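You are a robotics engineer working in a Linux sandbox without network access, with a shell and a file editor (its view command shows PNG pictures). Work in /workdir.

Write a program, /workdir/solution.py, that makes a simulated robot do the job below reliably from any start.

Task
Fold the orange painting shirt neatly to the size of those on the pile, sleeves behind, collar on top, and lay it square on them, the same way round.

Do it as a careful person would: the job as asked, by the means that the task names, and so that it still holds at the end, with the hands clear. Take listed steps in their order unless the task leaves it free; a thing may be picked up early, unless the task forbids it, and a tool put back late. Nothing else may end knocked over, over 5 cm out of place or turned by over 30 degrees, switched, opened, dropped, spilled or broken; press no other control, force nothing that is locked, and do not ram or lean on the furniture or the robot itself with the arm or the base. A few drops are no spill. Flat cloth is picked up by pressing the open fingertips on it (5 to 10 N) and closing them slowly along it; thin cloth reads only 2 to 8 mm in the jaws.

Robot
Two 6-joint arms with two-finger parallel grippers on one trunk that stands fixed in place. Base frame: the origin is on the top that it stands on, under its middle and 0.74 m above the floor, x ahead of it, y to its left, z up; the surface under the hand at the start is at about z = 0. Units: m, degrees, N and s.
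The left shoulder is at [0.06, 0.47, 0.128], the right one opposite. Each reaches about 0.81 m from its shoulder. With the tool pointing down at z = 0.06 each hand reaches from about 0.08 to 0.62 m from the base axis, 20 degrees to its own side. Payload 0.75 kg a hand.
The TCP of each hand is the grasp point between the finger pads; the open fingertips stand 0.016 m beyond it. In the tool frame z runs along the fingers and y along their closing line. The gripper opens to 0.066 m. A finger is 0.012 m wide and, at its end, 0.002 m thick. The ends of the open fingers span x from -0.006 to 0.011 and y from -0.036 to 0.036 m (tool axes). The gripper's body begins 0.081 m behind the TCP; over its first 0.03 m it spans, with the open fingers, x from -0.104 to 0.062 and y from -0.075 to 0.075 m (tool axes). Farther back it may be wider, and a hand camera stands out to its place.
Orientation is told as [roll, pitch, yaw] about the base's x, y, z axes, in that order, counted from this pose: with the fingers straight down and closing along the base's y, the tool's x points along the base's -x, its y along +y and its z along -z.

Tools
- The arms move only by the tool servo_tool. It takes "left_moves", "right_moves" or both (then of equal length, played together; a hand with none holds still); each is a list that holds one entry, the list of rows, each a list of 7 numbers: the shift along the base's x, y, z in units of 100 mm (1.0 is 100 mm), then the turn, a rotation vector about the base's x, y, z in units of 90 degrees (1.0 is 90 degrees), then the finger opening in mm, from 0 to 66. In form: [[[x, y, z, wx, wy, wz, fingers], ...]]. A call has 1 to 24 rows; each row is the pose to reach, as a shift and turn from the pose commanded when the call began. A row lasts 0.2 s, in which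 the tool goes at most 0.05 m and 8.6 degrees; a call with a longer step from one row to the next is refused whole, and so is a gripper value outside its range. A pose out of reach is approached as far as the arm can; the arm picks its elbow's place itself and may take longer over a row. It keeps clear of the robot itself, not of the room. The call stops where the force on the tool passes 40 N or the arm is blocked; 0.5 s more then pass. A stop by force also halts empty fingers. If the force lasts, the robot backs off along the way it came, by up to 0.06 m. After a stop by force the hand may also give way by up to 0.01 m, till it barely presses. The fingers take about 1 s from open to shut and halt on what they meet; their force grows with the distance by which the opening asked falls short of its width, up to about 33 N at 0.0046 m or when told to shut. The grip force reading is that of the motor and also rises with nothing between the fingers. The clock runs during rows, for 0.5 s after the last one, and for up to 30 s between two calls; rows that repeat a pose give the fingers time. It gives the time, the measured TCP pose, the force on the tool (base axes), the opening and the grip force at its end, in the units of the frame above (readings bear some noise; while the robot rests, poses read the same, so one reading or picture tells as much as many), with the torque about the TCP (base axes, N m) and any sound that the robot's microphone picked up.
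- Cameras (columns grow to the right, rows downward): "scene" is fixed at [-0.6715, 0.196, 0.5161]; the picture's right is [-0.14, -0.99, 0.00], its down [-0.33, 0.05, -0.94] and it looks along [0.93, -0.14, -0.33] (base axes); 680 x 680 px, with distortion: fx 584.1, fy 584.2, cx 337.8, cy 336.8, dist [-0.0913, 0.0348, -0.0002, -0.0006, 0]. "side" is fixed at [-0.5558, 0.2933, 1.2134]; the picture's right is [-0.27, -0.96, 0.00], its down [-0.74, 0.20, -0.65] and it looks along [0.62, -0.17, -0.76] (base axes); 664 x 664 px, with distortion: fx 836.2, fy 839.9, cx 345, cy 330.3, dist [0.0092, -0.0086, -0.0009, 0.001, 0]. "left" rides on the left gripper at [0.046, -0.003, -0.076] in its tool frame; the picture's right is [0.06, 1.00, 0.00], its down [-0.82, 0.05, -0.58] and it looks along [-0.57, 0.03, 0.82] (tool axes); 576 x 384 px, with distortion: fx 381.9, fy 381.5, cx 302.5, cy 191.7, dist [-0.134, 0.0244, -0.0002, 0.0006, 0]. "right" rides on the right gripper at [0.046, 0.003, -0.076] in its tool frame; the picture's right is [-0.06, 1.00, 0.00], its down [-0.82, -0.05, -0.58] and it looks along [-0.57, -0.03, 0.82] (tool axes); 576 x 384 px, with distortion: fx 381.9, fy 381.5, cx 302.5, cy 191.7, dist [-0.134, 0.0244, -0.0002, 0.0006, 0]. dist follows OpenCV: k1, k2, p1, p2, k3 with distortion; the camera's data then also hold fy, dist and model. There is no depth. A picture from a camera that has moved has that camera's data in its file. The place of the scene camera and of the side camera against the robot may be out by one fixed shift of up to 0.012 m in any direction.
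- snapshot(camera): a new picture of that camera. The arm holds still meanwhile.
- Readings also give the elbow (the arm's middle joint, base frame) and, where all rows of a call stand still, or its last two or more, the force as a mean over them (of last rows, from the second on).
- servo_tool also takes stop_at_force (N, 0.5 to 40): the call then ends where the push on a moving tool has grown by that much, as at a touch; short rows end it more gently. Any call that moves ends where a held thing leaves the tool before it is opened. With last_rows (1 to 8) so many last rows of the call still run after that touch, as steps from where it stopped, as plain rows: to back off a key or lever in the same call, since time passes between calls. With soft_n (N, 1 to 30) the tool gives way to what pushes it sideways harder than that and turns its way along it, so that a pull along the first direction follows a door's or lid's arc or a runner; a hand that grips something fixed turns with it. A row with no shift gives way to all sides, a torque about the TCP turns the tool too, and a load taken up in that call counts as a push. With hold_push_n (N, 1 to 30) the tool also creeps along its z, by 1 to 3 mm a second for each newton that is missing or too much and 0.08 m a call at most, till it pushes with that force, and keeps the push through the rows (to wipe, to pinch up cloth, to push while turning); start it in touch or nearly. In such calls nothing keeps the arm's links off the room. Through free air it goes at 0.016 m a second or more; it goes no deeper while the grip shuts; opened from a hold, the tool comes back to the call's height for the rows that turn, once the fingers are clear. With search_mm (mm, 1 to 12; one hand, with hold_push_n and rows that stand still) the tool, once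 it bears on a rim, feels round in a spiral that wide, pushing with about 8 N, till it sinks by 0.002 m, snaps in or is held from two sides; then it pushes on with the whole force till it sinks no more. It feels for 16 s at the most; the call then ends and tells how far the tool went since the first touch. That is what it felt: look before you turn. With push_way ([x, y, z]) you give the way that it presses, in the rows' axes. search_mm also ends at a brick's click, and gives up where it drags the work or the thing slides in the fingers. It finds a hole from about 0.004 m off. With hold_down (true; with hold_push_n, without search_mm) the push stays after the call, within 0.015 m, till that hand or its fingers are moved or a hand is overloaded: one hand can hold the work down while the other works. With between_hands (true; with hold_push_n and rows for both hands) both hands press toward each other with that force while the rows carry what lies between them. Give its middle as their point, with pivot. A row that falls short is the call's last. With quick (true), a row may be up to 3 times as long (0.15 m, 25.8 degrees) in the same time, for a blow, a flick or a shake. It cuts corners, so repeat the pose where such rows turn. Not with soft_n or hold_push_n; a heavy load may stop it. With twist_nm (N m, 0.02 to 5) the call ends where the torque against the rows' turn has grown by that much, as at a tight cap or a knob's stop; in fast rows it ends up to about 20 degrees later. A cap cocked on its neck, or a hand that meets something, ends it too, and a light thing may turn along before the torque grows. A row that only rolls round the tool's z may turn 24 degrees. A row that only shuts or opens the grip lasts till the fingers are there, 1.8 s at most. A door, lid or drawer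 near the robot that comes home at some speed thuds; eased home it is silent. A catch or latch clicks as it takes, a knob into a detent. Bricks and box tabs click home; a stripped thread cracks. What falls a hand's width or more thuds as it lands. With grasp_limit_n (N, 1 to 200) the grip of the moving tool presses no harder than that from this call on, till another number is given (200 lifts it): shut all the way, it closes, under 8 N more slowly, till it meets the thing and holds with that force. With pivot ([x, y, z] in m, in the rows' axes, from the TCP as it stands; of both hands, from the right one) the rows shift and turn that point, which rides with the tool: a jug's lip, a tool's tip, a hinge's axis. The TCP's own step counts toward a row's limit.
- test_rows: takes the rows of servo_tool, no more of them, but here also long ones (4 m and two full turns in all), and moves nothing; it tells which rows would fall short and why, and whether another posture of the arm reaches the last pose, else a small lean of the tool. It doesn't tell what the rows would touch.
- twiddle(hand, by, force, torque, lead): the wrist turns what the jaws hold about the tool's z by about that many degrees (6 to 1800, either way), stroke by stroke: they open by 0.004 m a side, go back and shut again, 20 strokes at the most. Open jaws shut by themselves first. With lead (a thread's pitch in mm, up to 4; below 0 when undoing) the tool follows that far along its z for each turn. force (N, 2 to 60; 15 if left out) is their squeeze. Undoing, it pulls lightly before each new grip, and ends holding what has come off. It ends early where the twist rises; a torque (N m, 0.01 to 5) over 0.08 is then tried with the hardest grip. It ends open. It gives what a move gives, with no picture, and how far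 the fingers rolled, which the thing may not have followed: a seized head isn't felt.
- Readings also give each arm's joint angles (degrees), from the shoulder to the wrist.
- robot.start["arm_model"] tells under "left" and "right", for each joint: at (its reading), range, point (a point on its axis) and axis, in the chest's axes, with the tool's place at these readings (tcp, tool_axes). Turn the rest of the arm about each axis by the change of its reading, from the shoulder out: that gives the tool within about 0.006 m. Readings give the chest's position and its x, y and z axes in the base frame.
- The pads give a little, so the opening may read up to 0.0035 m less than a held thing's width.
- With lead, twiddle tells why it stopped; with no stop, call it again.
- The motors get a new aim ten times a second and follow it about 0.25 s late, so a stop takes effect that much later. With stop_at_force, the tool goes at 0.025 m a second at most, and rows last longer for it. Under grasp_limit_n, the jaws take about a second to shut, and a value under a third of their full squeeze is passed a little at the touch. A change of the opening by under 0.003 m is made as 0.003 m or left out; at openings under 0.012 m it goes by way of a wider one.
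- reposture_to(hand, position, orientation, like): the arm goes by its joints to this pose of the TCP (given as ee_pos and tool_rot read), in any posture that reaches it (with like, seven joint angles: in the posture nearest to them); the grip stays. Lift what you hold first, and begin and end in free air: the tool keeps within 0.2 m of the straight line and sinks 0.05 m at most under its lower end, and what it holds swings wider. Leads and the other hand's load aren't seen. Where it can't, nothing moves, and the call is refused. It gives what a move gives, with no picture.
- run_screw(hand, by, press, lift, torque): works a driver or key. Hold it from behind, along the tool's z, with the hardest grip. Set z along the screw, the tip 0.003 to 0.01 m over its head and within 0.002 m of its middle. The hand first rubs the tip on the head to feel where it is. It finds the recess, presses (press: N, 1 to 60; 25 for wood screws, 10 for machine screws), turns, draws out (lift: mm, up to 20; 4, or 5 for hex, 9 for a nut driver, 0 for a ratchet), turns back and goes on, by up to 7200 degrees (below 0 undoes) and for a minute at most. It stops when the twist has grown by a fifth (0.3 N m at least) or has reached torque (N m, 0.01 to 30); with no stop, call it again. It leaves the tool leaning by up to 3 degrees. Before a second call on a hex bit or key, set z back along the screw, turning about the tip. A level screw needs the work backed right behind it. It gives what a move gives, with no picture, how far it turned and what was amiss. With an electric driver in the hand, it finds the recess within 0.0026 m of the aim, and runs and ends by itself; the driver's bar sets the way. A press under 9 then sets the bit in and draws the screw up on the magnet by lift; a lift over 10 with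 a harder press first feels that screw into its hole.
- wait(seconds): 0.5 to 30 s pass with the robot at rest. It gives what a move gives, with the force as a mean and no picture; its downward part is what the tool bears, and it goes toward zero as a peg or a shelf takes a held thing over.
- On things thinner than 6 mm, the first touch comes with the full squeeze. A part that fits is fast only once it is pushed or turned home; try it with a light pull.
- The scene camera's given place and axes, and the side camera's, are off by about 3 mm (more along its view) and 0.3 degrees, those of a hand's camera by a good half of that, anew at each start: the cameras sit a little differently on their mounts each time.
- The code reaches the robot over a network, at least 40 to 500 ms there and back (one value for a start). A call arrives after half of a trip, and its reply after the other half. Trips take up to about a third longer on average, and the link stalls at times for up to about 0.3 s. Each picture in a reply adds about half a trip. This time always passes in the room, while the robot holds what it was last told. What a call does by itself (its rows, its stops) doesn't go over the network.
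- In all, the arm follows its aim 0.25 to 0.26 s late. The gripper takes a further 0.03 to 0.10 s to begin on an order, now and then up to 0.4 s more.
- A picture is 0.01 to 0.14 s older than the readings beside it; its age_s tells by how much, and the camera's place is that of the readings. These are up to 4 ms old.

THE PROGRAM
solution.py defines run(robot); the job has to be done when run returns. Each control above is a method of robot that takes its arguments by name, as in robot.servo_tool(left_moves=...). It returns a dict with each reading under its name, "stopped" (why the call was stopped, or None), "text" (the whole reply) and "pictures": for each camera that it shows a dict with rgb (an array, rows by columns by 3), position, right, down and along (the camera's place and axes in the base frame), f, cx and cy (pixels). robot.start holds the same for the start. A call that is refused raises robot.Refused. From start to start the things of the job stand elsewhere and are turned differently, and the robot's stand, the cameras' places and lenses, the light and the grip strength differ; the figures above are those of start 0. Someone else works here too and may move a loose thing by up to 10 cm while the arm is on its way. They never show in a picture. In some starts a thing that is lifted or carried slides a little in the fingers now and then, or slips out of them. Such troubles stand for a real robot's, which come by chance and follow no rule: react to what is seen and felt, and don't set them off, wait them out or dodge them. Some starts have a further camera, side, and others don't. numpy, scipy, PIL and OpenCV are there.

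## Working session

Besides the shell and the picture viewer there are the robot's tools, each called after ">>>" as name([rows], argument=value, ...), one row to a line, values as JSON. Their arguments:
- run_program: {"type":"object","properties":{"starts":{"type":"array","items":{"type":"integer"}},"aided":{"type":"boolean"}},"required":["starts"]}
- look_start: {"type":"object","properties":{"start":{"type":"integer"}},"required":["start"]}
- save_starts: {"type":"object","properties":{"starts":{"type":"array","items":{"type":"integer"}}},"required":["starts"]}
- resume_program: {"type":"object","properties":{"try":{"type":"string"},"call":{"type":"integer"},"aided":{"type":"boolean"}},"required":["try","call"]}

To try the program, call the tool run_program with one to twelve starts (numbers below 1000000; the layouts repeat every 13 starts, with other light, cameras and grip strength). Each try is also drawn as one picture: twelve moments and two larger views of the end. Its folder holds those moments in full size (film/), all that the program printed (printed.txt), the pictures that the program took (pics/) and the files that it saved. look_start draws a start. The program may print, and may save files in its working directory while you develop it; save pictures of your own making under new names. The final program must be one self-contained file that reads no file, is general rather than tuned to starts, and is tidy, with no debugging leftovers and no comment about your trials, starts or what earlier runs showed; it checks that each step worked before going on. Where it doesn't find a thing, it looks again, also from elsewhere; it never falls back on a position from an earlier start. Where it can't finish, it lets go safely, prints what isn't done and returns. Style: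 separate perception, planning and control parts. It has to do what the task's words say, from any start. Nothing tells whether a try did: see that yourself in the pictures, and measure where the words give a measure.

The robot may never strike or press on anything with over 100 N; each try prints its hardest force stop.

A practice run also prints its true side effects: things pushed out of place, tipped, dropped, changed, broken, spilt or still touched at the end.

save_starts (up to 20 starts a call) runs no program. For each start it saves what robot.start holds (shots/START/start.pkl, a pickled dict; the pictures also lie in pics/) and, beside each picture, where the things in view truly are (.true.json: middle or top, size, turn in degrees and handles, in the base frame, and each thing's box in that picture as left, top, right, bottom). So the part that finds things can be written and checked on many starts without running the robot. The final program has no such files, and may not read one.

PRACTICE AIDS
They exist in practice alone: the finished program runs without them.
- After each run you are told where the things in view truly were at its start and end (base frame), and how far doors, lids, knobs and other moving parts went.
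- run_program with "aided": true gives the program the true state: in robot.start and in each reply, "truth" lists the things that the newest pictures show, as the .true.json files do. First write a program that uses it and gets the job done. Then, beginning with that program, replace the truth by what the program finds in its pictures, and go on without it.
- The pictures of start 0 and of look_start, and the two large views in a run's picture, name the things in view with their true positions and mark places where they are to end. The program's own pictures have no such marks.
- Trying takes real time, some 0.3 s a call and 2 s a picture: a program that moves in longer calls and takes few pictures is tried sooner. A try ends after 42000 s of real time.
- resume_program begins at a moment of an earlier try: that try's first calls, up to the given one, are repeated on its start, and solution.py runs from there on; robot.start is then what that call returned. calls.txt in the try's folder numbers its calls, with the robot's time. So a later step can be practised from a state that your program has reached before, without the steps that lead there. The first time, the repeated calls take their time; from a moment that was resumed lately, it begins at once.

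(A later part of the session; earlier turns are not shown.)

```bash
cd /workdir; cat src/27_folds.py
```

```text
# ======================================================================================
# Planning: folding the shirt and stacking it
# ======================================================================================

WIPE = 0.03
TOE_IN = 0.2
CORNER_INSET, TAPER = 0.024, 0.01
# How far from its shoulder a hand can pinch with its fingers upright, lay cloth down and carry it.
PINCH_REACH, LAY_REACH, CARRY_REACH = 0.62, 0.77, 0.775
# A folded shirt's upper and lower halves are together this long; the rest goes into its round crease.
BOTH_HALVES = 0.403
# The lower half slides on by this much while the upper one is laid on it.
HEM_SLIDE = 0.022
X_FLOOR, X_TOE, X_LAST = 0.016, 0.2, (0.085, 0.118)
# The shoulders are pinched this far beside the middle of the collar.
SHOULDER_LANE = 0.068


def side_fold(lie, sign, width):
    """The line about which one side is folded in. The strip tapers, so that its hem end hides under the chest."""
    ends = lie.place((np.array([[0, -0.013], [0.42, -0.004]]) + [0, width / 2 + FOLD_LOSS]) * [1, sign])
    return Frame(ends.mean(0), bearing(ends[1] - ends[0]) + sign * np.pi / 2)


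def plan_side_fold(bench, room, sight, bite, lie, sign, fold):
    """Both hands carry a sleeve and a hem corner over a fold line, low enough to leave the rest of the cloth lying."""
    grips = np.array([sight.bite(grip, fold.ahead, bite) for grip in side_grips(sight, lie, sign)])
    reach, landing = fold.beyond(grips) - [0.004, 0.001], np.array([0.018, 0.014])
    arc = ((0, 0, 0, 3), (0.5, 0.5, 0.014, 1), (1, 0.8, 0.012, 1), (1.5, 0.5, landing + 0.004, 1), (2, 0, landing, 3))
    waypoints = [waypoint(at_height(grips - (travel * reach)[:, None] * fold.ahead, rise * reach + lift),
                          fold.angle + np.pi / 2, firmness) for travel, rise, lift, firmness in arc]
    outcome = np.where(fold.beyond(lie.place(PATTERN))[:, None] > 0, fold.origin, lie.place(PATTERN))
    return Move(room, [bench.folder, bench.stacker], waypoints, outcome, fold.ahead, wipe=-WIPE * fold.ahead)


def plan_lengthwise(room, frame, stages, outward, wipe, outcome, hem=None):
    """Both hands pinch an end of the cloth side by side and go through stages: their two places in the frame, a shift
    along it and a height."""
    firmness = np.r_[3, np.ones(len(stages) - 2), 3]
    waypoints = [waypoint(at_height(frame.to_table(places + [shift, 0]), height), frame.angle + np.pi / 2, firm)
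                 for (places, shift, height), firm in zip(stages, firmness)]
    toe_in = TOE_IN + 3 * max(0.13 - np.ptp(stages[0][0][:, 1]), 0)
    return cheapest(lambda *hands: Move(room, hands, waypoints, frame.to_table(outcome), outward * frame.ahead,
                                        wipe=wipe * frame.ahead, toe_in=toe_in, hem=hem), itertools.permutations(HANDS))


def stations_within(hand, strip, lanes, reach):
    """The stations of the strip at which a hand has one of the lanes within this reach."""
    stations = np.arange(-0.4, 0.7, 0.002)
    spans = norm(strip.places(stations[:, None], lanes) - SHOULDER[hand][:2]).min(1)
    return stations[spans <= max(reach, spans.min())]


def shoulder_grips(oblong, bite):
    """Where to pinch the shoulders beside the collar, and how far the collar's tips reach beyond that."""
    lanes = oblong.collar_lane + SHOULDER_LANE * np.array([1, -1])
    grips = np.column_stack([np.maximum(oblong.limits(lanes)[1], oblong.tips[:, 0] - 0.016) - bite, lanes])
    return grips, oblong.length - grips[:, 0].mean()


def closing_stages(pile, places, lead, hem):
    """The stages that bring the collar, which leads the hands so far, over a hem at that station and lay it down."""
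    end = hem - HEM_SLIDE - (2 * (pile.length + SETTLING) - BOTH_HALVES - lead)
    return [(places, hem + HEM_VIEW, 0.128), (places, end + X_LAST[0], X_LAST[1]), (places, end, 0.02)]


def plan_towing(bench, room, strip, bite):
    """Draw the strip by its hem, over the pile if need be, until both hands can reach its collar."""
    lanes = strip.lanes(0.02, CORNER_INSET)
    grips = np.column_stack([strip.limits(lanes)[0] + bite, lanes])
    tow = np.clip(strip.length - 0.008 - stations_within(bench.stacker, strip, lanes, PINCH_REACH).max(),
                  0.05, -stations_within(bench.folder, strip, lanes, LAY_REACH).min())
    landing = bench.pile.height + 0.026 if bench.pile.distance(strip.places(-tow, lanes)).min() < 0.06 else LOW
    stages = [(grips, 0, 0), (grips, 0.01, 0.08), (grips, 0.03 - tow, 0.09), (grips, -tow, landing)]
    return plan_lengthwise(room, strip.frame, stages, -1, -0.02, strip.corners() - [tow, 0])


def plan_half_fold(bench, room, strip, bite):
    """Draw the strip off the pile by its shoulders, then fold them over its hem, which brings the chest on top."""
    grips, lead = shoulder_grips(strip, bite)
    abreast, lanes = grips - [grips[:, 0].mean(), 0], grips[:, 1]
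    stations = np.arange(-0.1, strip.length, 0.002)
    crowded = bench.pile.distance(strip.places(stations[:, None], np.linspace(-0.07, 0.07, 5))).min(1) < 0.03
    clear, trail = stations[crowded].max(initial=stations[0]) + 0.105, BOTH_HALVES - 0.032 - lead

    def plan(reach):
        farthest = stations_within(bench.stacker, strip, lanes, reach).max()
        # Lifting the shoulders higher draws the strip on as well, where the reach runs out.
        gain = np.clip(clear + trail - farthest, 0, 0.055)
        turn_back, height = min(clear + trail - gain, farthest), 0.12 + 1.4 * gain
        hem = turn_back + gain - trail
        stages = [(grips, 0, 0), (grips, 0.044, 0.06), *[(abreast, turn_back, height)] * 2,
                  *closing_stages(bench.pile, abreast * [-1, 1], lead, hem)]
        outcome = box([hem - 0.085, -strip.width / 2], [hem + 0.15, strip.width / 2])
        return plan_lengthwise(room, strip.frame, stages, 1, -WIPE, outcome,
                               Frame(strip.places(hem, 0), strip.frame.angle))

    return first_possible(plan, zip(CARRY_REACH - np.arange(0, 0.08, 0.02)), 4)


def can_refold(packet):
    """Whether the fingers can take the folded shirt's shoulders without its hem or the pile."""
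    return packet.gap > 0.008 and 2 * packet.length - BOTH_HALVES > 0.04


def plan_refolding(bench, room, packet, bite):
    """Peel the upper half of the folded shirt back by its shoulders and lay it down again, true and to length."""
    hem = Frame(packet.places(BOTH_HALVES - packet.length, -packet.skew / 2), packet.frame.angle + np.pi)
    grips, lead = shoulder_grips(packet, bite)
    grips = hem.to_local(packet.frame.to_table(grips))
    abreast = np.outer(packet.strip_lane + SHOULDER_LANE * np.array([-1, 1]), [0, 1])
    stages = [(grips, 0, 0), (grips, 0.085, 0.118), *closing_stages(bench.pile, abreast, lead, 0)]
    outcome = hem.to_local(packet.frame.to_table(packet.corners()))
    return plan_lengthwise(room, hem, stages, -1, -WIPE, outcome, hem)


def place_on_pile(pile, packet):
    """The frame in which the folded shirt lies square on the pile."""
    return Frame(pile.frame.to_table([(pile.length - packet.length) / 2 - pile.tail, 0]), pile.frame.angle)


def plan_carrying(bench, room, packet, bite):
    """Both hands take the folded shirt by its sides, where they hold its hem too, and lay it on the pile."""
    source, target = packet.frame, place_on_pile(bench.pile, packet)
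    signs = np.sign(bench.side * target.ahead[0]) * np.array([1, -1])
    station = min(BOTH_HALVES - packet.length - 0.03, packet.length - 0.075)
    held = np.column_stack([[station] * 2, packet.lanes(station, bite + TAPER)[(signs > 0).astype(int)]])
    grips, ends = source.to_table(held), target.to_table(held)
    laying = laying_path(ends, held[:, 0], target.ahead, 0.015, bench.pile.height + X_FLOOR)
    before, after = wrap(bearing(np.array([grips[0] - grips[1], ends[0] - ends[1]])) - bench.side * np.pi / 2)
    waypoints = lift_and_lay(at_height(grips, 0.004), source.angle, after - before, laying, 0.5,
                             ((0.05, 0.4), (0.15, 0.9), (0.45, 1), (0.75, 1)))
    return Move(room, [bench.folder, bench.stacker], waypoints, target.to_table(packet.corners()),
                np.outer(signs, across(source.ahead)), opening=0.054, parting=0.026,
                wipe=0.025 * np.outer(signs, across(target.ahead)), toe_in=X_TOE, thickness=0.005)
```

```bash
cd /workdir; cat src/30_control.py
```

```text
# ======================================================================================
# Control: moving the arms, pinching and letting go
# ======================================================================================

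OPEN = 66.0
JOINT_FRICTION = np.radians([0.1, 0.42, 0.42, 0.15, 0.15, 0.1])
# Sag of each joint by the lever of the elbow, of the wrist and of the tool (radians per metre).
JOINT_SAG = np.radians([[0, 0, 0], [1.22, 1.63, 1.5], [0, 1.55, 0.6], [0, 0, 2.4], [0, 0, 1.5], [0, 0, 0]])


def sag(hand, q):
    """How far the soft joints give under the arm's weight."""
    def heights(q):
        elbow, tcp, axes = arm_chain(hand, q)
        tool = TOOL_LENGTH * axes[..., 2, 2]
        return np.stack([elbow[..., 2], tcp[..., 2] - tool, tool], -1)

    levers = (heights(q[..., None, :] + 1e-4 * np.eye(6)) - heights(q)[..., None, :]) / 1e-4
    return -(JOINT_SAG * levers).sum(-1)


class Arms:
    """Both arms, driven by true joint angles: reading errors, sag and friction are made up for here."""

    def __init__(self, robot):
        self.robot = robot
        self.reply = robot.start
        self.room = Room()
        self.errors = {hand: np.zeros(9) for hand in HANDS}
        self.opening = {hand: OPEN for hand in HANDS}
        self.balance = {hand: WhiteBalance() for hand in HANDS}
        self.posture, self.order, self.drift = {}, {}, {}
        for hand in HANDS:
            self.catch_up(hand)

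    def read_joints(self, hand):
        axes = Rotation.from_euler("xyz", self.reply[f"{hand}_tool_rot"], degrees=True).as_matrix() @ TOOL_DOWN
        return joints_for(hand, np.array(self.reply[f"{hand}_ee_pos"]), axes)[0]

    def catch_up(self, hand, sagged=True):
        """Take the arm's aim from its readings, as at the start or after a call that was cut short."""
        q = self.read_joints(hand)
        self.posture[hand] = q + self.errors[hand][:6]
        self.order[hand] = tool_pose(hand, q - sagged * sag(hand, q))
        self.drift[hand] = np.zeros(6)

    def set_errors(self, errors):
        for hand in HANDS:
            self.posture[hand] = self.posture[hand] + (errors[hand] - self.errors[hand])[:6]
        self.errors = errors

    def tip(self, hand, measured=False):
        """The lower edge of the fingertips, as aimed at or as measured."""
        q = self.read_joints(hand) + self.errors[hand][:6] if measured else self.posture[hand]
        tcp, axes = tool_pose(hand, q)
        return tcp - tcp_at(np.zeros(3), axes)

    def holds(self, hand, thickness=0.0007):
        return self.opening[hand] == 0 and self.reply[f"{hand}_grip_width"] > thickness

    def view(self, hand):
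        view = View(self.robot.snapshot(camera=hand)["pictures"][hand], hand, self.read_joints(hand))
        view.correct(self.errors[hand])
        self.balance[hand].apply(view)
        return view

    def orders_for(self, hand, track):
        """The poses to ask for so that the arm truly follows the track."""
        aims, before = [], self.posture[hand]
        for q in track:
            self.drift[hand] = np.clip(self.drift[hand] + (q - before) / np.radians(0.6), -1, 1)
            aims.append(q + JOINT_FRICTION * self.drift[hand])
            before = q
        return tool_pose(hand, np.array(aims) - sag(hand, track) - self.errors[hand][:6])

    def play(self, tracks, openings=None, quick=False):
        """Follow tracks of joint angles, a row each; rows that are too long for one step are split."""
        count = len(next(iter(tracks.values())))
        tracks = {hand: np.vstack([self.posture[hand], track]) for hand, track in tracks.items()}
        longest, widest = (0.135, np.radians(23.5)) if quick else (0.0425, np.radians(7.2))
        parts = np.ones(count)
        for hand, track in tracks.items():
            tcp, axes = tool_pose(hand, track)
            parts = np.max([parts, norm(np.diff(tcp, axis=0)) / longest,
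                            norm(turn_between(axes[:-1], axes[1:])) / widest], 0)
        times = np.concatenate([i + np.arange(1, n + 1) / n for i, n in enumerate(np.ceil(parts).astype(int))])
        grips = {hand: np.broadcast_to((openings or {}).get(hand, self.opening[hand]), count) for hand in tracks}
        for chunk in np.array_split(times, np.ceil(len(times) / 24)):
            self.send({hand: np.stack([np.interp(chunk, np.arange(count + 1), joint) for joint in track.T], -1)
                       for hand, track in tracks.items()},
                      {hand: grips[hand][np.ceil(chunk - 1e-9).astype(int) - 1] for hand in tracks}, quick)

    def send(self, tracks, openings, quick):
        moves = {}
        for hand, track in tracks.items():
            tcp, axes = self.orders_for(hand, track)
            origin, origin_axes = self.order[hand]
            steps = norm(np.diff(np.vstack([origin, tcp]), axis=0))
            turns = norm(turn_between(np.concatenate([[origin_axes], axes[:-1]]), axes))
            quick = bool(quick or steps.max() > 0.0498 or turns.max() > np.radians(8.5))
            moves[f"{hand}_moves"] = [np.column_stack(
                [10 * (tcp - origin), turn_between(origin_axes, axes) / (np.pi / 2), openings[hand]]).tolist()]
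            self.posture[hand], self.order[hand] = track[-1], (tcp[-1], axes[-1])
            self.opening[hand] = float(openings[hand][-1])
        self.servo(list(tracks), **moves, **({"quick": True} if quick else {}))
        if any(self.opening[hand] == 0 and not self.holds(hand) for hand in tracks):
            raise Trouble("the cloth slipped out of the fingers")

    def servo(self, hands, **arguments):
        try:
            self.reply = self.robot.servo_tool(**arguments)
            astray = any(norm(self.tip(hand, True) - self.tip(hand)) > 0.035 for hand in hands)
            fault = self.reply["stopped"] or ((astray or "out of reach" in self.reply["text"]) and "it fell short")
        except self.robot.Refused as refusal:
            fault = str(refusal)
        if fault:
            self.room.caution = min(self.room.caution + 0.005, 0.015) * (fault == "it fell short")
            for hand in hands:
                self.catch_up(hand)
            raise Trouble(f"a move was cut short ({fault})")

    def go(self, postures, openings=None):
        """Move through free air."""
        fixed = [hand for hand in HANDS if self.opening[hand] == 0 and hand not in postures]
        rows = free_route(self.posture, {**self.posture, **postures}, self.room, fixed)
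        moving = [hand for hand in HANDS if hand in postures or np.abs(rows[hand] - self.posture[hand]).max() > 1e-6]
        self.play({hand: np.vstack([rows[hand], rows[hand][-1]]) for hand in moving}, openings, quick=True)

    def take_up(self, postures, opening=OPEN):
        """Go to these postures with empty hands; an arm that has none is parked."""
        goal = {hand: np.r_[PARKED[:5], self.posture[hand][5]] for hand in HANDS}
        goal = {hand: q for hand, q in goal.items()
                if np.abs(q - self.posture[hand]).max() > 1e-3 or self.opening[hand] != OPEN}
        if goal or postures:
            self.go({**goal, **postures}, {hand: opening if hand in postures else OPEN for hand in HANDS})

    def anchor(self, hand):
        """Tell the robot the hand's order outright, since presses and stops shift it by amounts known only roughly."""
        tcp, axes = self.order[hand]
        try:
            self.reply = self.robot.reposture_to(
                hand=hand, position=tcp.tolist(), like=self.reply[f"{hand}_joint angles"],
                orientation=Rotation.from_matrix(axes @ TOOL_DOWN).as_euler("xyz", degrees=True).tolist())
        except self.robot.Refused:
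            self.catch_up(hand)

    def approach(self, move):
        """Set the open fingers down where a move begins."""
        self.take_up({hand: track[0] for hand, track in move.tracks.items()}, move.opening)
        for hand in move.hands:
            self.anchor(hand)
        self.follow(move, np.r_[1:move.pinch + 1], move.opening)

    def press(self, move, push, shares):
        """Press the fingertips on the cloth with this force (N) while they shut, row by row, by these shares."""
        starts = {hand: self.tip(hand, True) for hand in move.hands}
        sweeps = {hand: at_height(spot - self.tip(hand)[:2], 0) for hand, spot in zip(move.hands, move.starts)}
        moves = {f"{hand}_moves": [[[*(10 * share * sweep).tolist(), 0, 0, 0, (1 - share) * move.opening]
                                    for share in shares]] for hand, sweep in sweeps.items()}
        self.opening.update(dict.fromkeys(move.hands, 0.0))
        self.servo(move.hands, **moves, hold_push_n=push, push_way=[0, 0, -1])
        for hand, sweep in sweeps.items():
            tcp, axes = self.order[hand]
            self.order[hand] = tcp + sweep + ((self.tip(hand, True) - starts[hand])[2] - 0.001) * UP, axes
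            tcp, axes = tool_pose(hand, self.posture[hand])
            self.posture[hand] = joints_for(hand, tcp + sweep, axes)[0]

    def pinch(self, move, push):
        """Shut the fingers slowly on the cloth; if they are stopped on the way, they go on from there."""
        for shares in ([0] * 7 + [0.16, 0.32, 0.48, 0.64, 1], [1, 1]):
            with contextlib.suppress(Trouble):
                return self.press(move, push, shares)
            for hand in move.hands:
                self.catch_up(hand, sagged=not self.reply["stopped"])

    def follow(self, move, rows, openings):
        self.play({hand: track[rows] for hand, track in move.tracks.items()}, dict.fromkeys(move.hands, openings))

    def back_out(self, move):
        """Undo a pinch and draw back."""
        self.follow(move, np.r_[move.pinch, move.pinch, move.pinch:-1:-1], move.opening)

    def finish(self, move):
        """Carry the cloth on from the move's pause, let go and draw back."""
        rows = np.r_[move.pause + 1:move.release + 1, move.release, move.release:len(move.rows)]
        self.follow(move, rows, np.where(np.arange(len(rows)) <= move.release - move.pause, 0, move.parting))

    def lead(self, hand, places):
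        """Move one hand's fingertips on from where they are, through these places."""
        stroke = Stroke(hand, trace([waypoint(np.array([place]), 0, 0) for place in [self.tip(hand), *places]])[:, 0])
        tracks, _ = plan_strokes({hand: stroke}, self.room, self.posture)
        self.play({hand: tracks[hand][1:]})

    def open(self, hands, opening):
        self.play({hand: self.posture[hand][None] for hand in hands}, dict.fromkeys(hands, opening))

    def drop(self, hand):
        """Open a hand where it stands, whatever else has failed."""
        self.opening[hand] = OPEN
        with contextlib.suppress(Trouble):
            self.servo([hand], **{f"{hand}_moves": [[[0, 0, 0, 0, 0, 0, OPEN]]]})
```

```bash
cd /workdir; cat src/40_job.py
```

```text
# ======================================================================================
# The job: look, act and check, step by step
# ======================================================================================

MOST_ATTEMPTS, MOST_MOVES = 15, 60


class Job:
    def __init__(self, robot):
        self.arms = Arms(robot)
        self.bench = None
        self.cameras = {hand: self.arms.view(hand) for hand in HANDS}
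        self.lookouts = {hand: Lookouts(view, self.arms.room) for hand, view in self.cameras.items()}
        self.sight = self.expected = None
        self.moves = self.misses = 0
        self.stacked = False

    def ease(self):
        """By how much (m) the checks' own margins are given up as the work drags on."""
        return 0.004 * np.clip((self.moves - 12) / 24, 0, 1)

    def bite(self):
        """How far inside its edge the cloth is pinched: farther after a miss."""
        return BITE + 0.005 * min(self.misses, 2)

    def view_of(self, points, used, hands=HANDS):
        """A picture of as many of the points as one camera can see, from another posture than those used."""
        points = points.reshape(-1, 3)
        points = points[::len(points) // 300 + 1]
        offers = {hand: self.lookouts[hand].best(points, self.arms.posture[hand], used.get(hand, [])) for hand in hands}
        hand = max(offers, key=lambda hand: offers[hand][0])
        used.setdefault(hand, []).append(offers[hand][1])
        self.arms.take_up({hand: offers[hand][1]})
        return self.arms.view(hand)

    def search_pile(self):
        used = {}
        for spot in ([0.22, 0.25], [0.22, 0.25], [0.1, 0.2], [0.35, 0.3], [0.3, 0.1], [0.35, 0.45]):
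            for hand in HANDS:
                area = np.multiply(spot, [1, SIDE[hand]]) + lattice([-0.2, -0.17], [0.2, 0.17], 0.03)
                pile = find_pile([self.view_of(at_height(area, 0), used, [hand])], USUAL_PILE_HEIGHT)
                if pile:
                    return pile
        raise Trouble("the pile of folded shirts was not found")

    def calibrate(self):
        """Find the errors of the arms' readings on the pile's print; gives the views taken and the print's place."""
        for seed in range(4):
            flower = at_height(self.search_pile().frame.origin, USUAL_PILE_HEIGHT)
            postures = [calibration_postures(self.cameras[hand], flower, self.arms.room, seed) for hand in HANDS]
            views = []
            for pair in zip(*postures):
                self.arms.take_up(dict(zip(HANDS, pair)))
                views += [self.arms.view(hand) for hand in HANDS]
            errors, flower, agreeing = fit_joint_errors(views, flower)
            if all(sum(view.hand == hand for view in agreeing) >= 6 - (seed > 0) for hand in HANDS):
                self.arms.set_errors(errors)
                return agreeing, flower
        raise Trouble("the views of the pile do not agree")

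    def settle_in(self):
        """Get to know the arms, the pile and the table."""
        views, flower = self.calibrate()
        for x, hand in itertools.product((-0.1, 0.5), HANDS):
            area = np.array([x, 0.2 * SIDE[hand]]) + lattice([-0.18, -0.08], [0.18, 0.08], 0.02)
            views.append(self.view_of(at_height(area, 0), {}, [hand]))
        self.bench = Bench(find_pile(views, flower[2], flower[:2]) or self.search_pile(), find_table_ends(views))
        self.arms.room = Room(*self.bench.walls, self.bench.pile)
        self.expected = box([0.05, 0], [0.35, 0.35 * self.bench.side])

    def chest_on(self, corners, height, near):
        """The chest of the folded shirt that lies about there, or None; and the view that shows it."""
        used, depth = {}, depth_inside(polygon_mask(corners))
        for margin in (0.025, 0.08, 0.14):
            view = self.view_of(at_height(MAP_XY[depth > -margin], height), used, [self.bench.stacker])
            chest = find_chest(view, height, near)
            if chest:
                break
        return chest, view

    def check_pile(self):
        """Look whether the pile has moved. False if its top is not to be seen."""
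        pile = self.bench.pile
        chest, _ = self.chest_on(pile.corners(), pile.height, pile.frame.origin)
        pile.frame = chest or pile.frame
        return chest is not None

    def survey(self, height):
        """Take pictures until the whole silhouette of the shirt is known, or the whole table is seen."""
        self.sight, used = Sight(self.bench, height), {}
        wanted = (depth_inside(polygon_mask(hull(self.expected))) > -0.02) & self.sight.ground
        for _ in range(7):
            self.sight.add(self.view_of(at_height(MAP_XY[wanted if wanted.any() else self.sight.ground], height), used))
            wanted = self.sight.gaps()
            if wanted.sum() < 25:
                break
        if self.sight.cloth is not None:
            self.expected = self.sight.outline
        return self.sight

    def look(self, height=0.008):
        if self.survey(height).share() < 0.15:
            raise Trouble("the shirt is not where it was left")
        return self.sight

    def take_hold(self, move):
        """Pinch the cloth where a move begins. False if that failed, which leaves the cloth as it lay."""
        try:
            self.arms.approach(move)
        except Trouble:
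            self.let_go()
            return False
        self.arms.pinch(move, 9 if self.misses else 7)
        if all(self.arms.holds(hand, move.thickness * 0.88 ** self.misses) for hand in move.hands):
            return True
        self.arms.back_out(move)
        return False

    def act(self, move):
        """Carry out a move; False if the hands got no hold."""
        if move is None:
            raise Trouble("the shirt is out of reach")
        self.moves += 1
        if not self.take_hold(move):
            self.misses += 1
            return False
        if move.hem:
            self.arms.follow(move, np.r_[move.pinch + 1:move.pause + 1], 0)
            hem = find_hem([self.arms.view(hand) for hand in HANDS], self.bench.pile, move.hem)
            if hem:
                first_possible(move.aim_at, [[hem]], 1)
        self.arms.finish(move)
        self.expected, self.misses, self.arms.room.caution = move.outcome, 0, 0.0
        return True

    def insist(self, plan):
        """Carry out what plan makes of the newest sight of the shirt, looking again after a missed pinch."""
        for _ in range(3):
            if self.act(plan(self.sight, self.bite())):
                return
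            self.look(self.sight.height)
        raise Trouble("the fingers got no hold on the cloth")

    def let_go(self):
        """Put down what the hands still hold on the free half of the table, and lift them clear."""
        arms, bench = self.arms, self.bench
        holding = [hand for hand in HANDS if arms.holds(hand)]
        for hand in sorted(HANDS, key=lambda hand: (hand in holding, bool(bench) and hand == bench.folder)):
            tip = arms.tip(hand)
            try:
                if hand in holding and arms.opening[OTHER[hand]] > 0 and tip[2] > 0.05:
                    arms.go({OTHER[hand]: PARKED})
                    spot = np.array([0.25, bench.side * (0.28 if hand == bench.folder else 0.15)])
                    arms.lead(hand, [at_height(spot * [1, 0.2], max(tip[2], 0.3)), at_height(spot, 0.05)])
                arms.open([hand], max(arms.opening[hand], 30))
                if arms.tip(hand)[2] < 0.12:
                    arms.lead(hand, [at_height(arms.tip(hand), 0.13)])
            except Trouble:
                arms.drop(hand)

    def spread(self):
        """Work the shirt open until it lies flat on its front; gives how it lies."""
        unfolding = Unfolding(self.bench, self.arms.room, self.moves)
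        while self.moves < MOST_MOVES:
            covered = self.stacked or not self.check_pile()
            sight, self.stacked = self.survey(0.004), False
            if covered and sight.share() < 0.1:
                self.stacked = not self.act(plan_clearing(self.bench, self.arms.room)) and self.misses < 3
                continue
            if sight.cloth is None:
                raise Trouble("the shirt was not found")
            lie = fit_flat(sight)
            if is_flat(sight, lie, self.ease()) and not sight.shows_print():
                return lie
            stage, move = unfolding.choose(sight, self.bite(), lie, self.misses // 2)
            if self.act(move):
                unfolding.note(stage, move)
        raise Trouble("the shirt would not lie flat")

    def fold_sides(self, lie):
        """Fold both sides with their sleeves onto the back; gives the heading of the strip that this makes."""
        bench = self.bench
        for sign in np.sign(lie.frame.ahead[1]) * np.array([-1, 1]):
            fold = side_fold(lie, sign, bench.pile.width)
            self.insist(lambda sight, bite: plan_side_fold(bench, self.arms.room, sight, bite, lie, sign, fold))
            lie = Lie(lie.frame, lie.folds + [fold], lie.strain).refined(self.look()).refined(self.sight)
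            if not is_flat(self.sight, lie, 0.007 + self.ease()):
                raise Trouble("a side did not stay folded in")
        strip = Oblong(self.sight, lie.frame.angle)
        if abs(strip.width - bench.pile.width + 0.004) > 0.019 + self.ease() or strip.bulge > 0.02:
            raise Trouble("the sides are not folded to the pile's width")
        return strip.frame.angle

    def fold_in_half(self, angle):
        """Fold the collar end of the strip over its hem; gives the lane that the collar had in the strip."""
        bench, room = self.bench, self.arms.room
        self.check_pile()
        self.insist(lambda sight, bite: plan_towing(bench, room, Oblong(sight, angle), bite))
        strip = Oblong(self.look(), angle)
        if abs(strip.width - bench.pile.width) > 0.03 or abs(wrap(strip.frame.angle - angle)) > 0.25:
            raise Trouble("the sides came open")
        self.insist(lambda sight, bite: plan_half_fold(bench, room, Oblong(sight, angle), bite))
        return strip.collar_lane

    def square_up(self, strip_lane):
        """Inspect the folded shirt on the table and set its upper half right if need be; gives the packet."""
        pile = self.bench.pile
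        for attempt in range(3):
            self.check_pile()
            rim = hull(self.look(PACKET_HEIGHT / 2).outline)
            chest, _ = self.chest_on(rim, PACKET_HEIGHT, rim[np.argmax(pile.distance(rim))])
            packet = chest and Packet(self.sight, chest, strip_lane)
            if not (packet and packet.is_sound(pile, self.ease())):
                break
            last = attempt == 2 or not can_refold(packet)
            if packet.is_square(pile, self.ease() + 0.003 * last):
                return packet
            if last:
                break
            self.act(plan_refolding(self.bench, self.arms.room, packet, self.bite()))
        raise Trouble("the shirt is not folded like the others")

    def stack(self, strip_lane):
        """Lay the folded shirt on the pile and see that it lies square on it."""
        pile = self.bench.pile
        for _ in range(3):
            packet = self.square_up(strip_lane)
            self.stacked = True
            if self.act(plan_carrying(self.bench, self.arms.room, packet, self.bite())):
                break
            self.stacked = False
        else:
            raise Trouble("the fingers got no hold on the folded shirt")
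        chest, view = self.chest_on(pile.corners(), pile.height + PACKET_HEIGHT, pile.frame.origin)
        if chest is None:
            raise Trouble("the shirt came open on the pile")
        lying, target, middle = packet.frame_with(chest), place_on_pile(pile, packet), [packet.length / 2, 0]
        shift = np.abs(target.to_local(lying.to_table(middle)) - middle).max()
        if max(overhang(view, pile), shift, 0.11 * abs(wrap(lying.angle - target.angle))) > 0.016 + self.ease():
            raise Trouble("the shirt does not lie square on the pile")


def run(robot):
    job = Job(robot)
    for _ in range(MOST_ATTEMPTS):
        try:
            if job.bench is None:
                job.settle_in()
            job.stack(job.fold_in_half(job.fold_sides(job.spread())))
            fault = None
        except (Trouble, ValueError, IndexError) as trouble:
            fault = trouble
            job.let_go()
        if fault is None or job.moves >= MOST_MOVES:
            break
    with contextlib.suppress(Trouble):
        job.arms.take_up({})
    print(f"Not done: the shirt is not folded and on the pile, as {fault}." if fault else "The shirt lies on the pile.")
```

```bash
cd /workdir; sed -n 262,312p src/14_shirt.py; cat dev/x9.py; cat dev/hooks.py; ls dev; cat dev/sum.sh dev/seq.py dev/pick.py
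```

```text
    def corners(self):
        return box([0, -self.width / 2], [self.length, self.width / 2])


def find_hem(views, pile, expected):
    """The frame of a strip that lies about as expected, from pictures of its hem end; None if that is not clear."""
    xy = expected.to_table(lattice([-0.08, -0.17], [HEM_VIEW - 0.045, 0.17], CELL))
    cloth = np.any([is_orange(view.sample(at_height(xy, 0.008))) for view in views], 0) & (pile.distance(xy) > 0.01)
    cloth = morph(cloth, cv2.MORPH_OPEN, 2)
    lanes = np.nonzero(cloth[:-10].any(0))[0]
    if len(lanes) < 40:
        return None
    ends = expected.to_local(xy[cloth.argmax(0)[lanes], lanes])
    ends = ends[np.abs(ends[:, 0] - np.median(ends[:, 0])) < 0.025][6:-6]
    if len(ends) < 25:
        return None
    hem = Frame(expected.to_table(ends.mean(0)), expected.angle - np.arctan(np.polyfit(*ends.T[::-1], 1)[0]))
    local = hem.to_local(xy[cloth])
    right, left = np.percentile(local[local[:, 0] < 0.03, 1], [1, 99])
    if abs(left - right - pile.width + 0.02) > 0.04 or abs(hem.angle - expected.angle) > 0.45:
        return None
    middle = hem.to_table([-CELL / 2, (left + right) / 2])
    swing = -expected.to_local(middle)[1] / pile.length
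    return Frame(middle, (hem.angle + expected.angle + swing) / 2)


class Packet(Oblong):
    """The folded shirt, made from a strip that had its collar in a certain lane.

    The skew tells how far its upper half lies to the left of the lower one, the stray how far its collar ends from
    where the chest says it should. Where the gap to the pile is too small to see the collar's tips, the chest stands
    in for them.
    """

    def __init__(self, sight, chest, strip_lane):
        super().__init__(sight, chest.angle)
        self.chest, self.strip_lane = chest, strip_lane
        neckline = chest.to_table(np.vstack([COLLAR_TIP * [[1, 1], [1, -1]], NAPE]) - FLOWER)
        self.gap = sight.bench.pile.distance(neckline).min()
        expected = self.frame.to_local(neckline[:2])
        if self.gap < 0.02:
            self.tips, self.length = expected, expected[:, 0].mean()
        self.collar_lane = (self.tips[:, 1].mean() + expected[:, 1].mean()) / 2
        self.stray = max(np.abs(self.tips - expected)[:, 0].max(), -read_map(sight.leeway, neckline[2]))
        self.skew = 2 * (self.collar_lane + strip_lane)

    def is_sound(self, pile, ease):
        """Whether it is neat, apart from how its halves lie on each other."""
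        return (-0.021 - ease < self.width - pile.width < 0.021 + ease + abs(self.skew) / 4
                and self.bulge < 0.012 + ease and self.stray < 0.017 + ease)
LIMIT=9500
STARTS=[65,66,67,68,69,70,71,72,74,75,76,77]
_stack=Job.stack
def stack(self,*a):
    _stack(self,*a); pile=self.bench.pile; log('STACKED',self.moves,shirt_truth())
    try: oblique(self,pile.corners().mean(0),pile.height+.02,'ob')
    except Trouble as e: log('dev trouble',e)
    if time.time()-Dev.t0<LIMIT-3500: self.moves=0; raise Trouble('again')
Job.stack=stack
_run2=run
def run(robot):
    global X_FLOOR,X_TOE,X_LAST
    X_FLOOR=VAR('floor',[.016,.009]); X_TOE=VAR('toe',[.2,.3]); X_LAST=VAR('last',[(.085,.118),(.06,.118)])
    _run2(robot)

# ---------------- dev hooks
import pickle, time, os, re, traceback
np.set_printoptions(precision=4, suppress=True, linewidth=220)
class Dev:
    calls=0; truth=None; state={}; f=None; t0=time.time()
def log(*a):
    if Dev.f is None: Dev.f=open('log.txt','a')
    print(*a,file=Dev.f,flush=True)
def shirt_truth():
    return next((t for t in Dev.truth or [] if 'painting' in t['name']),None)
def start_no(): return int(re.search(r'start(\d+)',os.getcwd()).group(1))
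class Proxy:
    def __init__(s,r): s.r=r; s.start=r.start; s.Refused=r.Refused; Dev.truth=r.start.get('truth')
    def __getattr__(s,n):
        def f(**k):
            o=getattr(s.r,n)(**k); Dev.calls+=1
            if o.get('truth') and any('painting' in t['name'] for t in o['truth']): Dev.truth=o['truth']
            return o
        return f
def save_state(arms):
    d={k:v for k,v in arms.__dict__.items() if k not in('robot','room')}; d['room']={**arms.room.__dict__,'pile':None}
    pickle.dump((d,Dev.state),open(f'd/st{Dev.calls:03d}.pkl','wb'))
def load_arms(robot,path):
    d,Dev.state=pickle.load(open(path,'rb')); a=Arms.__new__(Arms); a.__dict__.update(d); a.room=Room(); a.room.__dict__.update(d['room']); a.robot=robot
    casts=d.get('balance',{}); a.balance={h:WhiteBalance() for h in HANDS}
    for h,c in casts.items(): a.balance[h].casts=c
    Dev.calls=int(re.search(r'st(\d+)\.pkl',path).group(1)); return a
_send,_view=Arms.send,Arms.view
def send(self,tracks,openings,quick):
    try: _send(self,tracks,openings,quick)
    finally:
        o=self.reply
        x=[l for l in o['text'].split('\n') if not l.startswith(('left_','right_','clock','chest','left joints','right joints'))]
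        for h in tracks:
            log(f"#{Dev.calls} t={o['clock']:.1f} r={time.time()-Dev.t0:.0f} {h[0]} n={len(tracks[h])}{'q' if quick else ''} tip",self.tip(h).round(3),'err',((self.tip(h,True)-self.tip(h))*1e3).round(1),'q',np.degrees(self.posture[h]).round().astype(int),'F',o[h+'_wrist_force'],'w',round(o[h+'_grip_width']*1e3,1),o[h+'_finger_force'],o['stopped'] or '',x or '')
        save_state(self)
def view(self,camera):
    v=_view(self,camera); d=dict(v.__dict__); d['rgb']=cv2.imencode('.png',v.rgb)[1]; d['truth']=Dev.truth
    pickle.dump(d,open(f'd/v{Dev.calls:03d}_{camera}.pkl','wb')); t=shirt_truth(); v.no=Dev.calls
    log(f'#{Dev.calls} view {camera}',*([t['own_corners'],t['neck'],t['lies_open'],t['top_z'],'C',t['corners']] if t else []))
    if hasattr(self,'mount'): save_state(self)
    return v
Arms.send,Arms.view=send,view
def show(rgb,name,marks=(),polys=()):
    a=cv2.resize(rgb,None,fx=2,fy=2,interpolation=cv2.INTER_LINEAR)
    for p in polys: cv2.polylines(a,[np.int32(to_cells(p)[:,::-1]*2+1)],True,(0,255,0),1)
    for m in marks: cv2.circle(a,tuple(np.int32(to_cells(m)[::-1]*2+1).tolist()),4,(0,255,255),-1)
    cv2.imwrite(f'm{Dev.calls:03d}_{name}.jpg',a[::-1,::-1,::-1])
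def lie_polys(lie):
    m=lie.depth(MAP_XY)>0
    P=lie.place(around(PATTERN,.004))
    for f in lie.folds: P=np.where(f.beyond(P)[:,None]>0,f.mirror(P),P)
    return [P]
def draw(rgb,marks=(),polys=(),cloth=None,half=.33,z=2):
    a=cv2.resize(rgb,None,fx=z,fy=z,interpolation=cv2.INTER_LINEAR)
    for p in polys: cv2.polylines(a,[np.int32(to_cells(p)[:,::-1]*z+z/2)],True,(0,255,0),1)
    for m in marks: cv2.circle(a,tuple(np.int32(to_cells(m)[::-1]*z+z/2).tolist()),4,(0,255,255),-1)
    if cloth is not None:
        P=MAP_XY[cloth]; c=np.int32(to_cells((P.min(0)+P.max(0))/2)*z); n=int(half/CELL*z)
        a=np.pad(a,((n,n),(n,n),(0,0)))[c[0]:c[0]+2*n,c[1]:c[1]+2*n]
    return np.ascontiguousarray(a[::-1,::-1,::-1])
os.makedirs('d',exist_ok=True) if 'runs' in os.getcwd() else None

def VAR(name,options,salt=0):
    """balanced choice by start number"""
    import zlib
    k=STARTS.index(start_no()) if start_no() in STARTS else start_no()%12
    p=np.random.default_rng(zlib.crc32(name.encode())+salt).permutation(12); v=options[p[k]%len(options)]; log('VAR',name,v); return v
STARTS=[]; LIMIT=5400
class TimeUp(Exception): pass
def note(sight,name,lie=None,marks=(),polys=()):
    cv2.imwrite(f'm{Dev.calls:03d}_{name}.jpg',draw(sight.rgb,marks,(lie_polys(lie) if lie else [])+list(polys),sight.cloth))
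    if lie: log('LIE',name,'misfit',round(lie.misfit(sight)*1e3,1),'lack',round(lie.lack(sight).max()*1e3),lie.frame.origin,round(np.degrees(lie.frame.angle)),'strain',lie.strain.round(3),'folds',len(lie.folds),'print',sight.petals.sum())
_look,_act,_settle,_lg=Job.survey,Job.act,Job.settle_in,Job.let_go
def look(self,*a,**k):
    s=_look(self,*a,**k); Dev.state.update(bench=self.bench,expected=self.expected,moves=self.moves); save_state(self.arms)
    pickle.dump(([v.no for v in s.views],s.height,pack_bench(self.bench)),open(f'd/look{Dev.calls:03d}.pkl','wb')); return s
def pack_bench(b): p=b.pile; return {**b.__dict__,'pile':(p.frame.origin,p.frame.angle,p.height,p.tail,p.width)}
def unpack_bench(d):
    b=Bench.__new__(Bench); b.__dict__.update(d); p=d['pile']; b.pile=Pile(Frame(*p[:2]),*p[2:]); return b
def save_state(arms):
    d={k:v for k,v in arms.__dict__.items() if k not in('robot','room')}; d['room']={**arms.room.__dict__,'pile':None}
    st=dict(Dev.state); d['balance']={h:b.casts for h,b in arms.balance.items()}
    if 'bench' in st: st['bench']=pack_bench(st['bench'])
    pickle.dump((d,st),open(f'd/st{Dev.calls:03d}.pkl','wb'))
_mi=Move.__init__
def mi(self,*a,**k):
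    self.name=[f.name for f in traceback.extract_stack() if f.name.startswith('plan_')][0][5:]; self.waypoints=a[2]
    try: _mi(self,*a,**k)
    except Trouble as e: log('noplan',self.name,e); raise
Move.__init__=mi
def co(self,move):
    if move is None: return _act(self,move)
    if time.time()-Dev.t0>LIMIT: raise TimeUp()
    log('MOVE',move.name,round(move.cost,2),len(move.rows),'from',move.waypoints[0][:,:3].round(3).tolist(),'to',move.waypoints[-1][:,:3].round(3).tolist())
    Dev.now=move
    r=_act(self,move); log('held',r); Dev.now=None
    if r: Dev.last=move
    return r
Job.act=co
_fh=find_hem
def find_hem(views,pile,expected):
    r=_fh(views,pile,expected); t=shirt_truth()
    log('HEM',*((expected.to_local(r.origin).round(4),np.degrees(r.angle-expected.angle).round(1)) if r else [None]),'true',t and expected.to_local(np.array(t['own_corners'])[:2,:2]).ravel())
    if 'runs' in os.getcwd():
        xy=expected.to_table(lattice([-.12,-.2],[.2,.2],.001)); ims=[]
        for v in views:
            a=v.sample(at_height(xy,.008))[...,::-1].copy()
            for f,c in ((expected,(255,255,0)),(r,(0,255,0))):
                if f: cv2.polylines(a,[np.int32((expected.to_local(f.to_table([[.1,-.085],[0,-.085],[0,.085],[.1,.085]]))+[.12,.2])[:,::-1]*1000)],False,c,1)
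            ims.append(a[::-1,::-1])
        cv2.imwrite(f'm{Dev.calls:03d}_hem.jpg',np.vstack(ims))
        pickle.dump(([v.no for v in views],expected.origin,expected.angle,(pile.frame.origin,pile.frame.angle,pile.height,pile.tail,pile.width)),open(f'd/hem{Dev.calls:03d}.pkl','wb'))
    return r
def settle(self):
    _settle(self); b=self.bench; p=b.pile
    log('BENCH',b.back,b.front,b.walls,b.folder,p.corners().mean(0),np.degrees(p.frame.angle),p.height,p.tail,p.width,{h:np.degrees(e[:6]).round(1) for h,e in self.arms.errors.items()})
def lg(self): log('LETGO',traceback.format_exc().split('\n')[-2]); _lg(self)
Job.survey,Job.settle_in,Job.let_go=look,settle,lg
_pc=posture_costs
def posture_costs(hand,stroke,room,other):
    c,q=_pc(hand,stroke,room,other); bad=np.nonzero(~np.isfinite(c).any((1,2)))[0]
    if len(bad): log('blocked',hand,type(other).__name__,bad,stroke.points[bad[0]].round(3))
    return c,q

_ch=Unfolding.choose
def ch(self,sight,bite,lie,skip):
    F=find_flanks(sight); t=shirt_truth()
    def err(f):
        if not t: return -1
        C=np.array(t['own_corners'])[:,:2]; return round(1e3*min(max(norm(f.hem-C[i]),norm(f.cuff-C[j])) for i,j in((0,3),(1,2))))
    log('STATE',self.stage,'misfit',round(lie.misfit(sight)*1e3,1),'lack',round(lie.lack(sight).max()*1e3),'share',round(sight.share(),2),'print',sight.petals.sum(),'flanks',[(round(f.doubt*1e3),err(f)) for f in F[:3]])
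    marks=[];name='none'
    try:
        r=_ch(self,sight,bite,lie,skip)
        if r[1]: marks=r[1].waypoints[0][:,:2]; name=r[1].name[:4]
        return r
    finally:
        if 'runs' in os.getcwd(): note(sight,name+(f'{F[0].doubt*1e3:.0f}' if F else ''),None,marks,lie_polys(lie) if lie.misfit(sight)<.02 else [])
Unfolding.choose=ch
_pi=Arms.pinch
def pi(self,move,*a):
    try: return _pi(self,move,*a)
    finally:
        o=self.reply
        for h in move.hands: log(f"#{Dev.calls} t={o['clock']:.1f} PINCH {h[0]}",self.tip(h,True).round(4),'aim',self.tip(h).round(4),'F',o[h+'_wrist_force'],'w',round(o[h+'_grip_width']*1e3,1),o[h+'_finger_force'],o['stopped'] or '')
Arms.pinch=pi
def resumed(robot,run,n):
    job=Job.__new__(Job); job.arms=load_arms(Proxy(robot),f'/workdir/runs/{run:03d}_start{start_no()}/d/st{n:03d}.pkl')
    job.bench=unpack_bench(Dev.state['bench']); Dev.state['bench']=job.bench; job.arms.room.pile=job.bench.pile; job.expected=Dev.state['expected']; job.misses=0; job.moves=Dev.state.get('moves',0); job.stacked=False
    job.cameras={h:job.arms.view(h) for h in HANDS}; job.lookouts={h:Lookouts(v,Room()) for h,v in job.cameras.items()}
    return job
def closeup(v,c,ang,h,name):
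    cv2.imwrite(f'm{Dev.calls:03d}_{name}.jpg',v.sample(at_height(Frame(c,ang).to_table(lattice([-.17,-.17],[.17,.17],.0006)),h))[::-1,::-1,::-1])
def oblique(job,c,h,name):
    arms=job.arms
    for hand in HANDS:
        P=at_height(c,h); places=P+.27*unit(at_height(heading(np.arange(24)*np.pi/12),.6))
        q,pl,_=camera_postures(job.cameras[hand],places,unit(P-places),arms.room)
        pair={hand:q,OTHER[hand]:PARKED}; ok=(gap_between_arms(pair['left'],pair['right'])>.05)&((arm_balls(hand,q)[...,2]-BALL_RADII).min(-1)>.095)
        if not ok.any(): continue
        q=q[ok]; arms.take_up({hand:q[np.argmin(np.abs(q[:,5])+np.abs(q[:,3]))]}); cv2.imwrite(f'm{Dev.calls+1:03d}_{name}.jpg',arms.view(hand).rgb[...,::-1])

_isf=is_flat
def is_flat(sight,lie,ease=0):
    r=_isf(sight,lie,ease)
    if (r or lie.folds) and 'runs' in os.getcwd():
        note(sight,('side' if lie.folds else 'flat')+('' if r else 'BAD'),lie); log('halfwidths',[(-f.beyond(lie.place([[0,0],[.42,0]]))-FOLD_LOSS).round(3) for f in lie.folds])
    return r
def od(o): return f'{o.frame.origin.round(3)} {np.degrees(wrap(o.frame.angle)):.1f} L {o.length:.3f} W {o.width:.3f} bulge {o.bulge:.3f} tips {o.tips.ravel()} widths {np.diff(o.limits([.02,o.length/2,o.length-.05],1),axis=0)[0]}'
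_pt,_ph,_il,_oh,_st=plan_towing,plan_half_fold,Packet.is_sound,overhang,Job.stack
def plan_towing(b,r,s,*a): log('STRIP',od(s)); return _pt(b,r,s,*a)
def plan_half_fold(b,r,s,*a):
    log('TOWED',od(s))
    if 'runs' in os.getcwd(): note(s.sight,'towed',polys=[s.frame.to_table(s.corners())])
    return _ph(b,r,s,*a)
def il(s,pile,ease):
    r=_il(s,pile,ease); Dev.packet=s; t=shirt_truth()
    log('PACKET',r,s.is_square(pile,ease),od(s),'flower',s.frame.to_local(s.chest.origin),'ang',np.degrees(wrap(s.chest.angle-s.frame.angle)).round(1),f'skew {s.skew:.3f} stray {s.stray:.3f} gap {pile.distance(s.frame.to_table(s.tips)).min():.3f}',t and s.frame.to_local(np.array(t['own_corners'])[:2,:2]).ravel())
    if 'runs' in os.getcwd(): closeup(s.sight.views[0],s.frame.to_table([.115,0]),s.frame.angle,.018,('packet' if r else 'BAD')+f'{s.length*1e3:.0f}s{s.skew*1e3:.0f}')
    return r
Packet.is_sound=il
def overhang(v,pile):
    r=_oh(v,pile); c=find_chest(v,pile.height+PACKET_HEIGHT,pile.frame.origin); f=Dev.packet.frame_with(c); T=place_on_pile(pile,Dev.packet)
    log('TOP overhang',round(r,3),'shift',T.to_local(f.to_table([.11,0]))-[.11,0],'turn',np.degrees(wrap(f.angle-T.angle)).round(1),'gaps',np.abs(pile.frame.to_local(f.to_table(Dev.packet.corners()))-pile.frame.to_local(pile.corners())).max().round(3))
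    closeup(v,pile.corners().mean(0),pile.frame.angle,pile.height+.02,'piled'); return r
_run=run
def run(robot):
    try: _run(Proxy(robot))
    except TimeUp: print('dev time limit')
base0.py
build.sh
cal1.pkl
cal1.py
cal2.py
e1.py
e2.py
e3.py
ed.py
fake.py
fakeall.sh
fsum.sh
geo.py
hooks.py
ld.py
lib.py
mont.py
p_.py
pick.py
pin.py
pin2.py
py
roll.py
rs.sh
sag.py
seq.py
sum.sh
t1.py
t10.py
t11.py
t12.py
t2.py
t3.py
t4.py
t5.py
t6.py
t7.py
t8.py
t9.py
t_body.py
t_reach.py
t_spots.py
tr.sh
x1.py
x2.py
x3.py
x4.py
x5.py
x6.py
x7.py
x8.py
x9.py
x_common.py
#!/bin/bash
for d in /workdir/runs/$(printf %03d $1)_start*; do echo ${d##*start}: $(grep -h "^VAR\|^MOVE\|noplan\|LETGO\|TRANSFER\|held False" $d/log.txt | awk '{print $1=="MOVE"? substr($2,1,4) : ($1=="noplan"? "!" substr($2,1,4) : ($1=="VAR"? $2"="$3$4 : ($1=="held"? "MISS" : "["substr($0,index($0,":")+1,70)"]")))}' | tr '\n' ' ' | cut -c1-${2:-420}); done
import sys,glob,cv2,numpy as np
sys.path.insert(0,'/workdir/dev')
from mont import mont
run=int(sys.argv[1]); cols=int(sys.argv[2]); w=int(sys.argv[3]); out=[]
for k in sys.argv[4:]:
    fs=sorted(glob.glob(f'/workdir/runs/{run:03d}_start{k}/m*.jpg'))
    if fs: out.append(mont([cv2.imread(f) for f in fs],cols,w,[k+':'+f.split('/')[-1][1:-4] for f in fs]))
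cv2.imwrite('/workdir/v/a.png',np.vstack(out))
import sys,glob,cv2,re,numpy as np
sys.path.insert(0,'/workdir/dev')
from mont import mont
run=int(sys.argv[1]); cols=int(sys.argv[2]); w=int(sys.argv[3]); pat=sys.argv[4]
fs=[f for k in sys.argv[5:] or ['*'] for f in sorted(glob.glob(f'/workdir/runs/{run:03d}_start{k}/m*.jpg')) if re.search(pat,f.split('/')[-1])]
cv2.imwrite('/workdir/v/a.png',mont([cv2.imread(f) for f in fs],cols,w,[f.split('start')[1].replace('/m',':')[:-4] for f in fs])); print(len(fs))
```

```bash
cd /workdir/dev; ./sum.sh 022 230 | cut -c1-1500
```

```text
2:grep: /workdir/runs/018_start2/log.txt: No such file or directory
```

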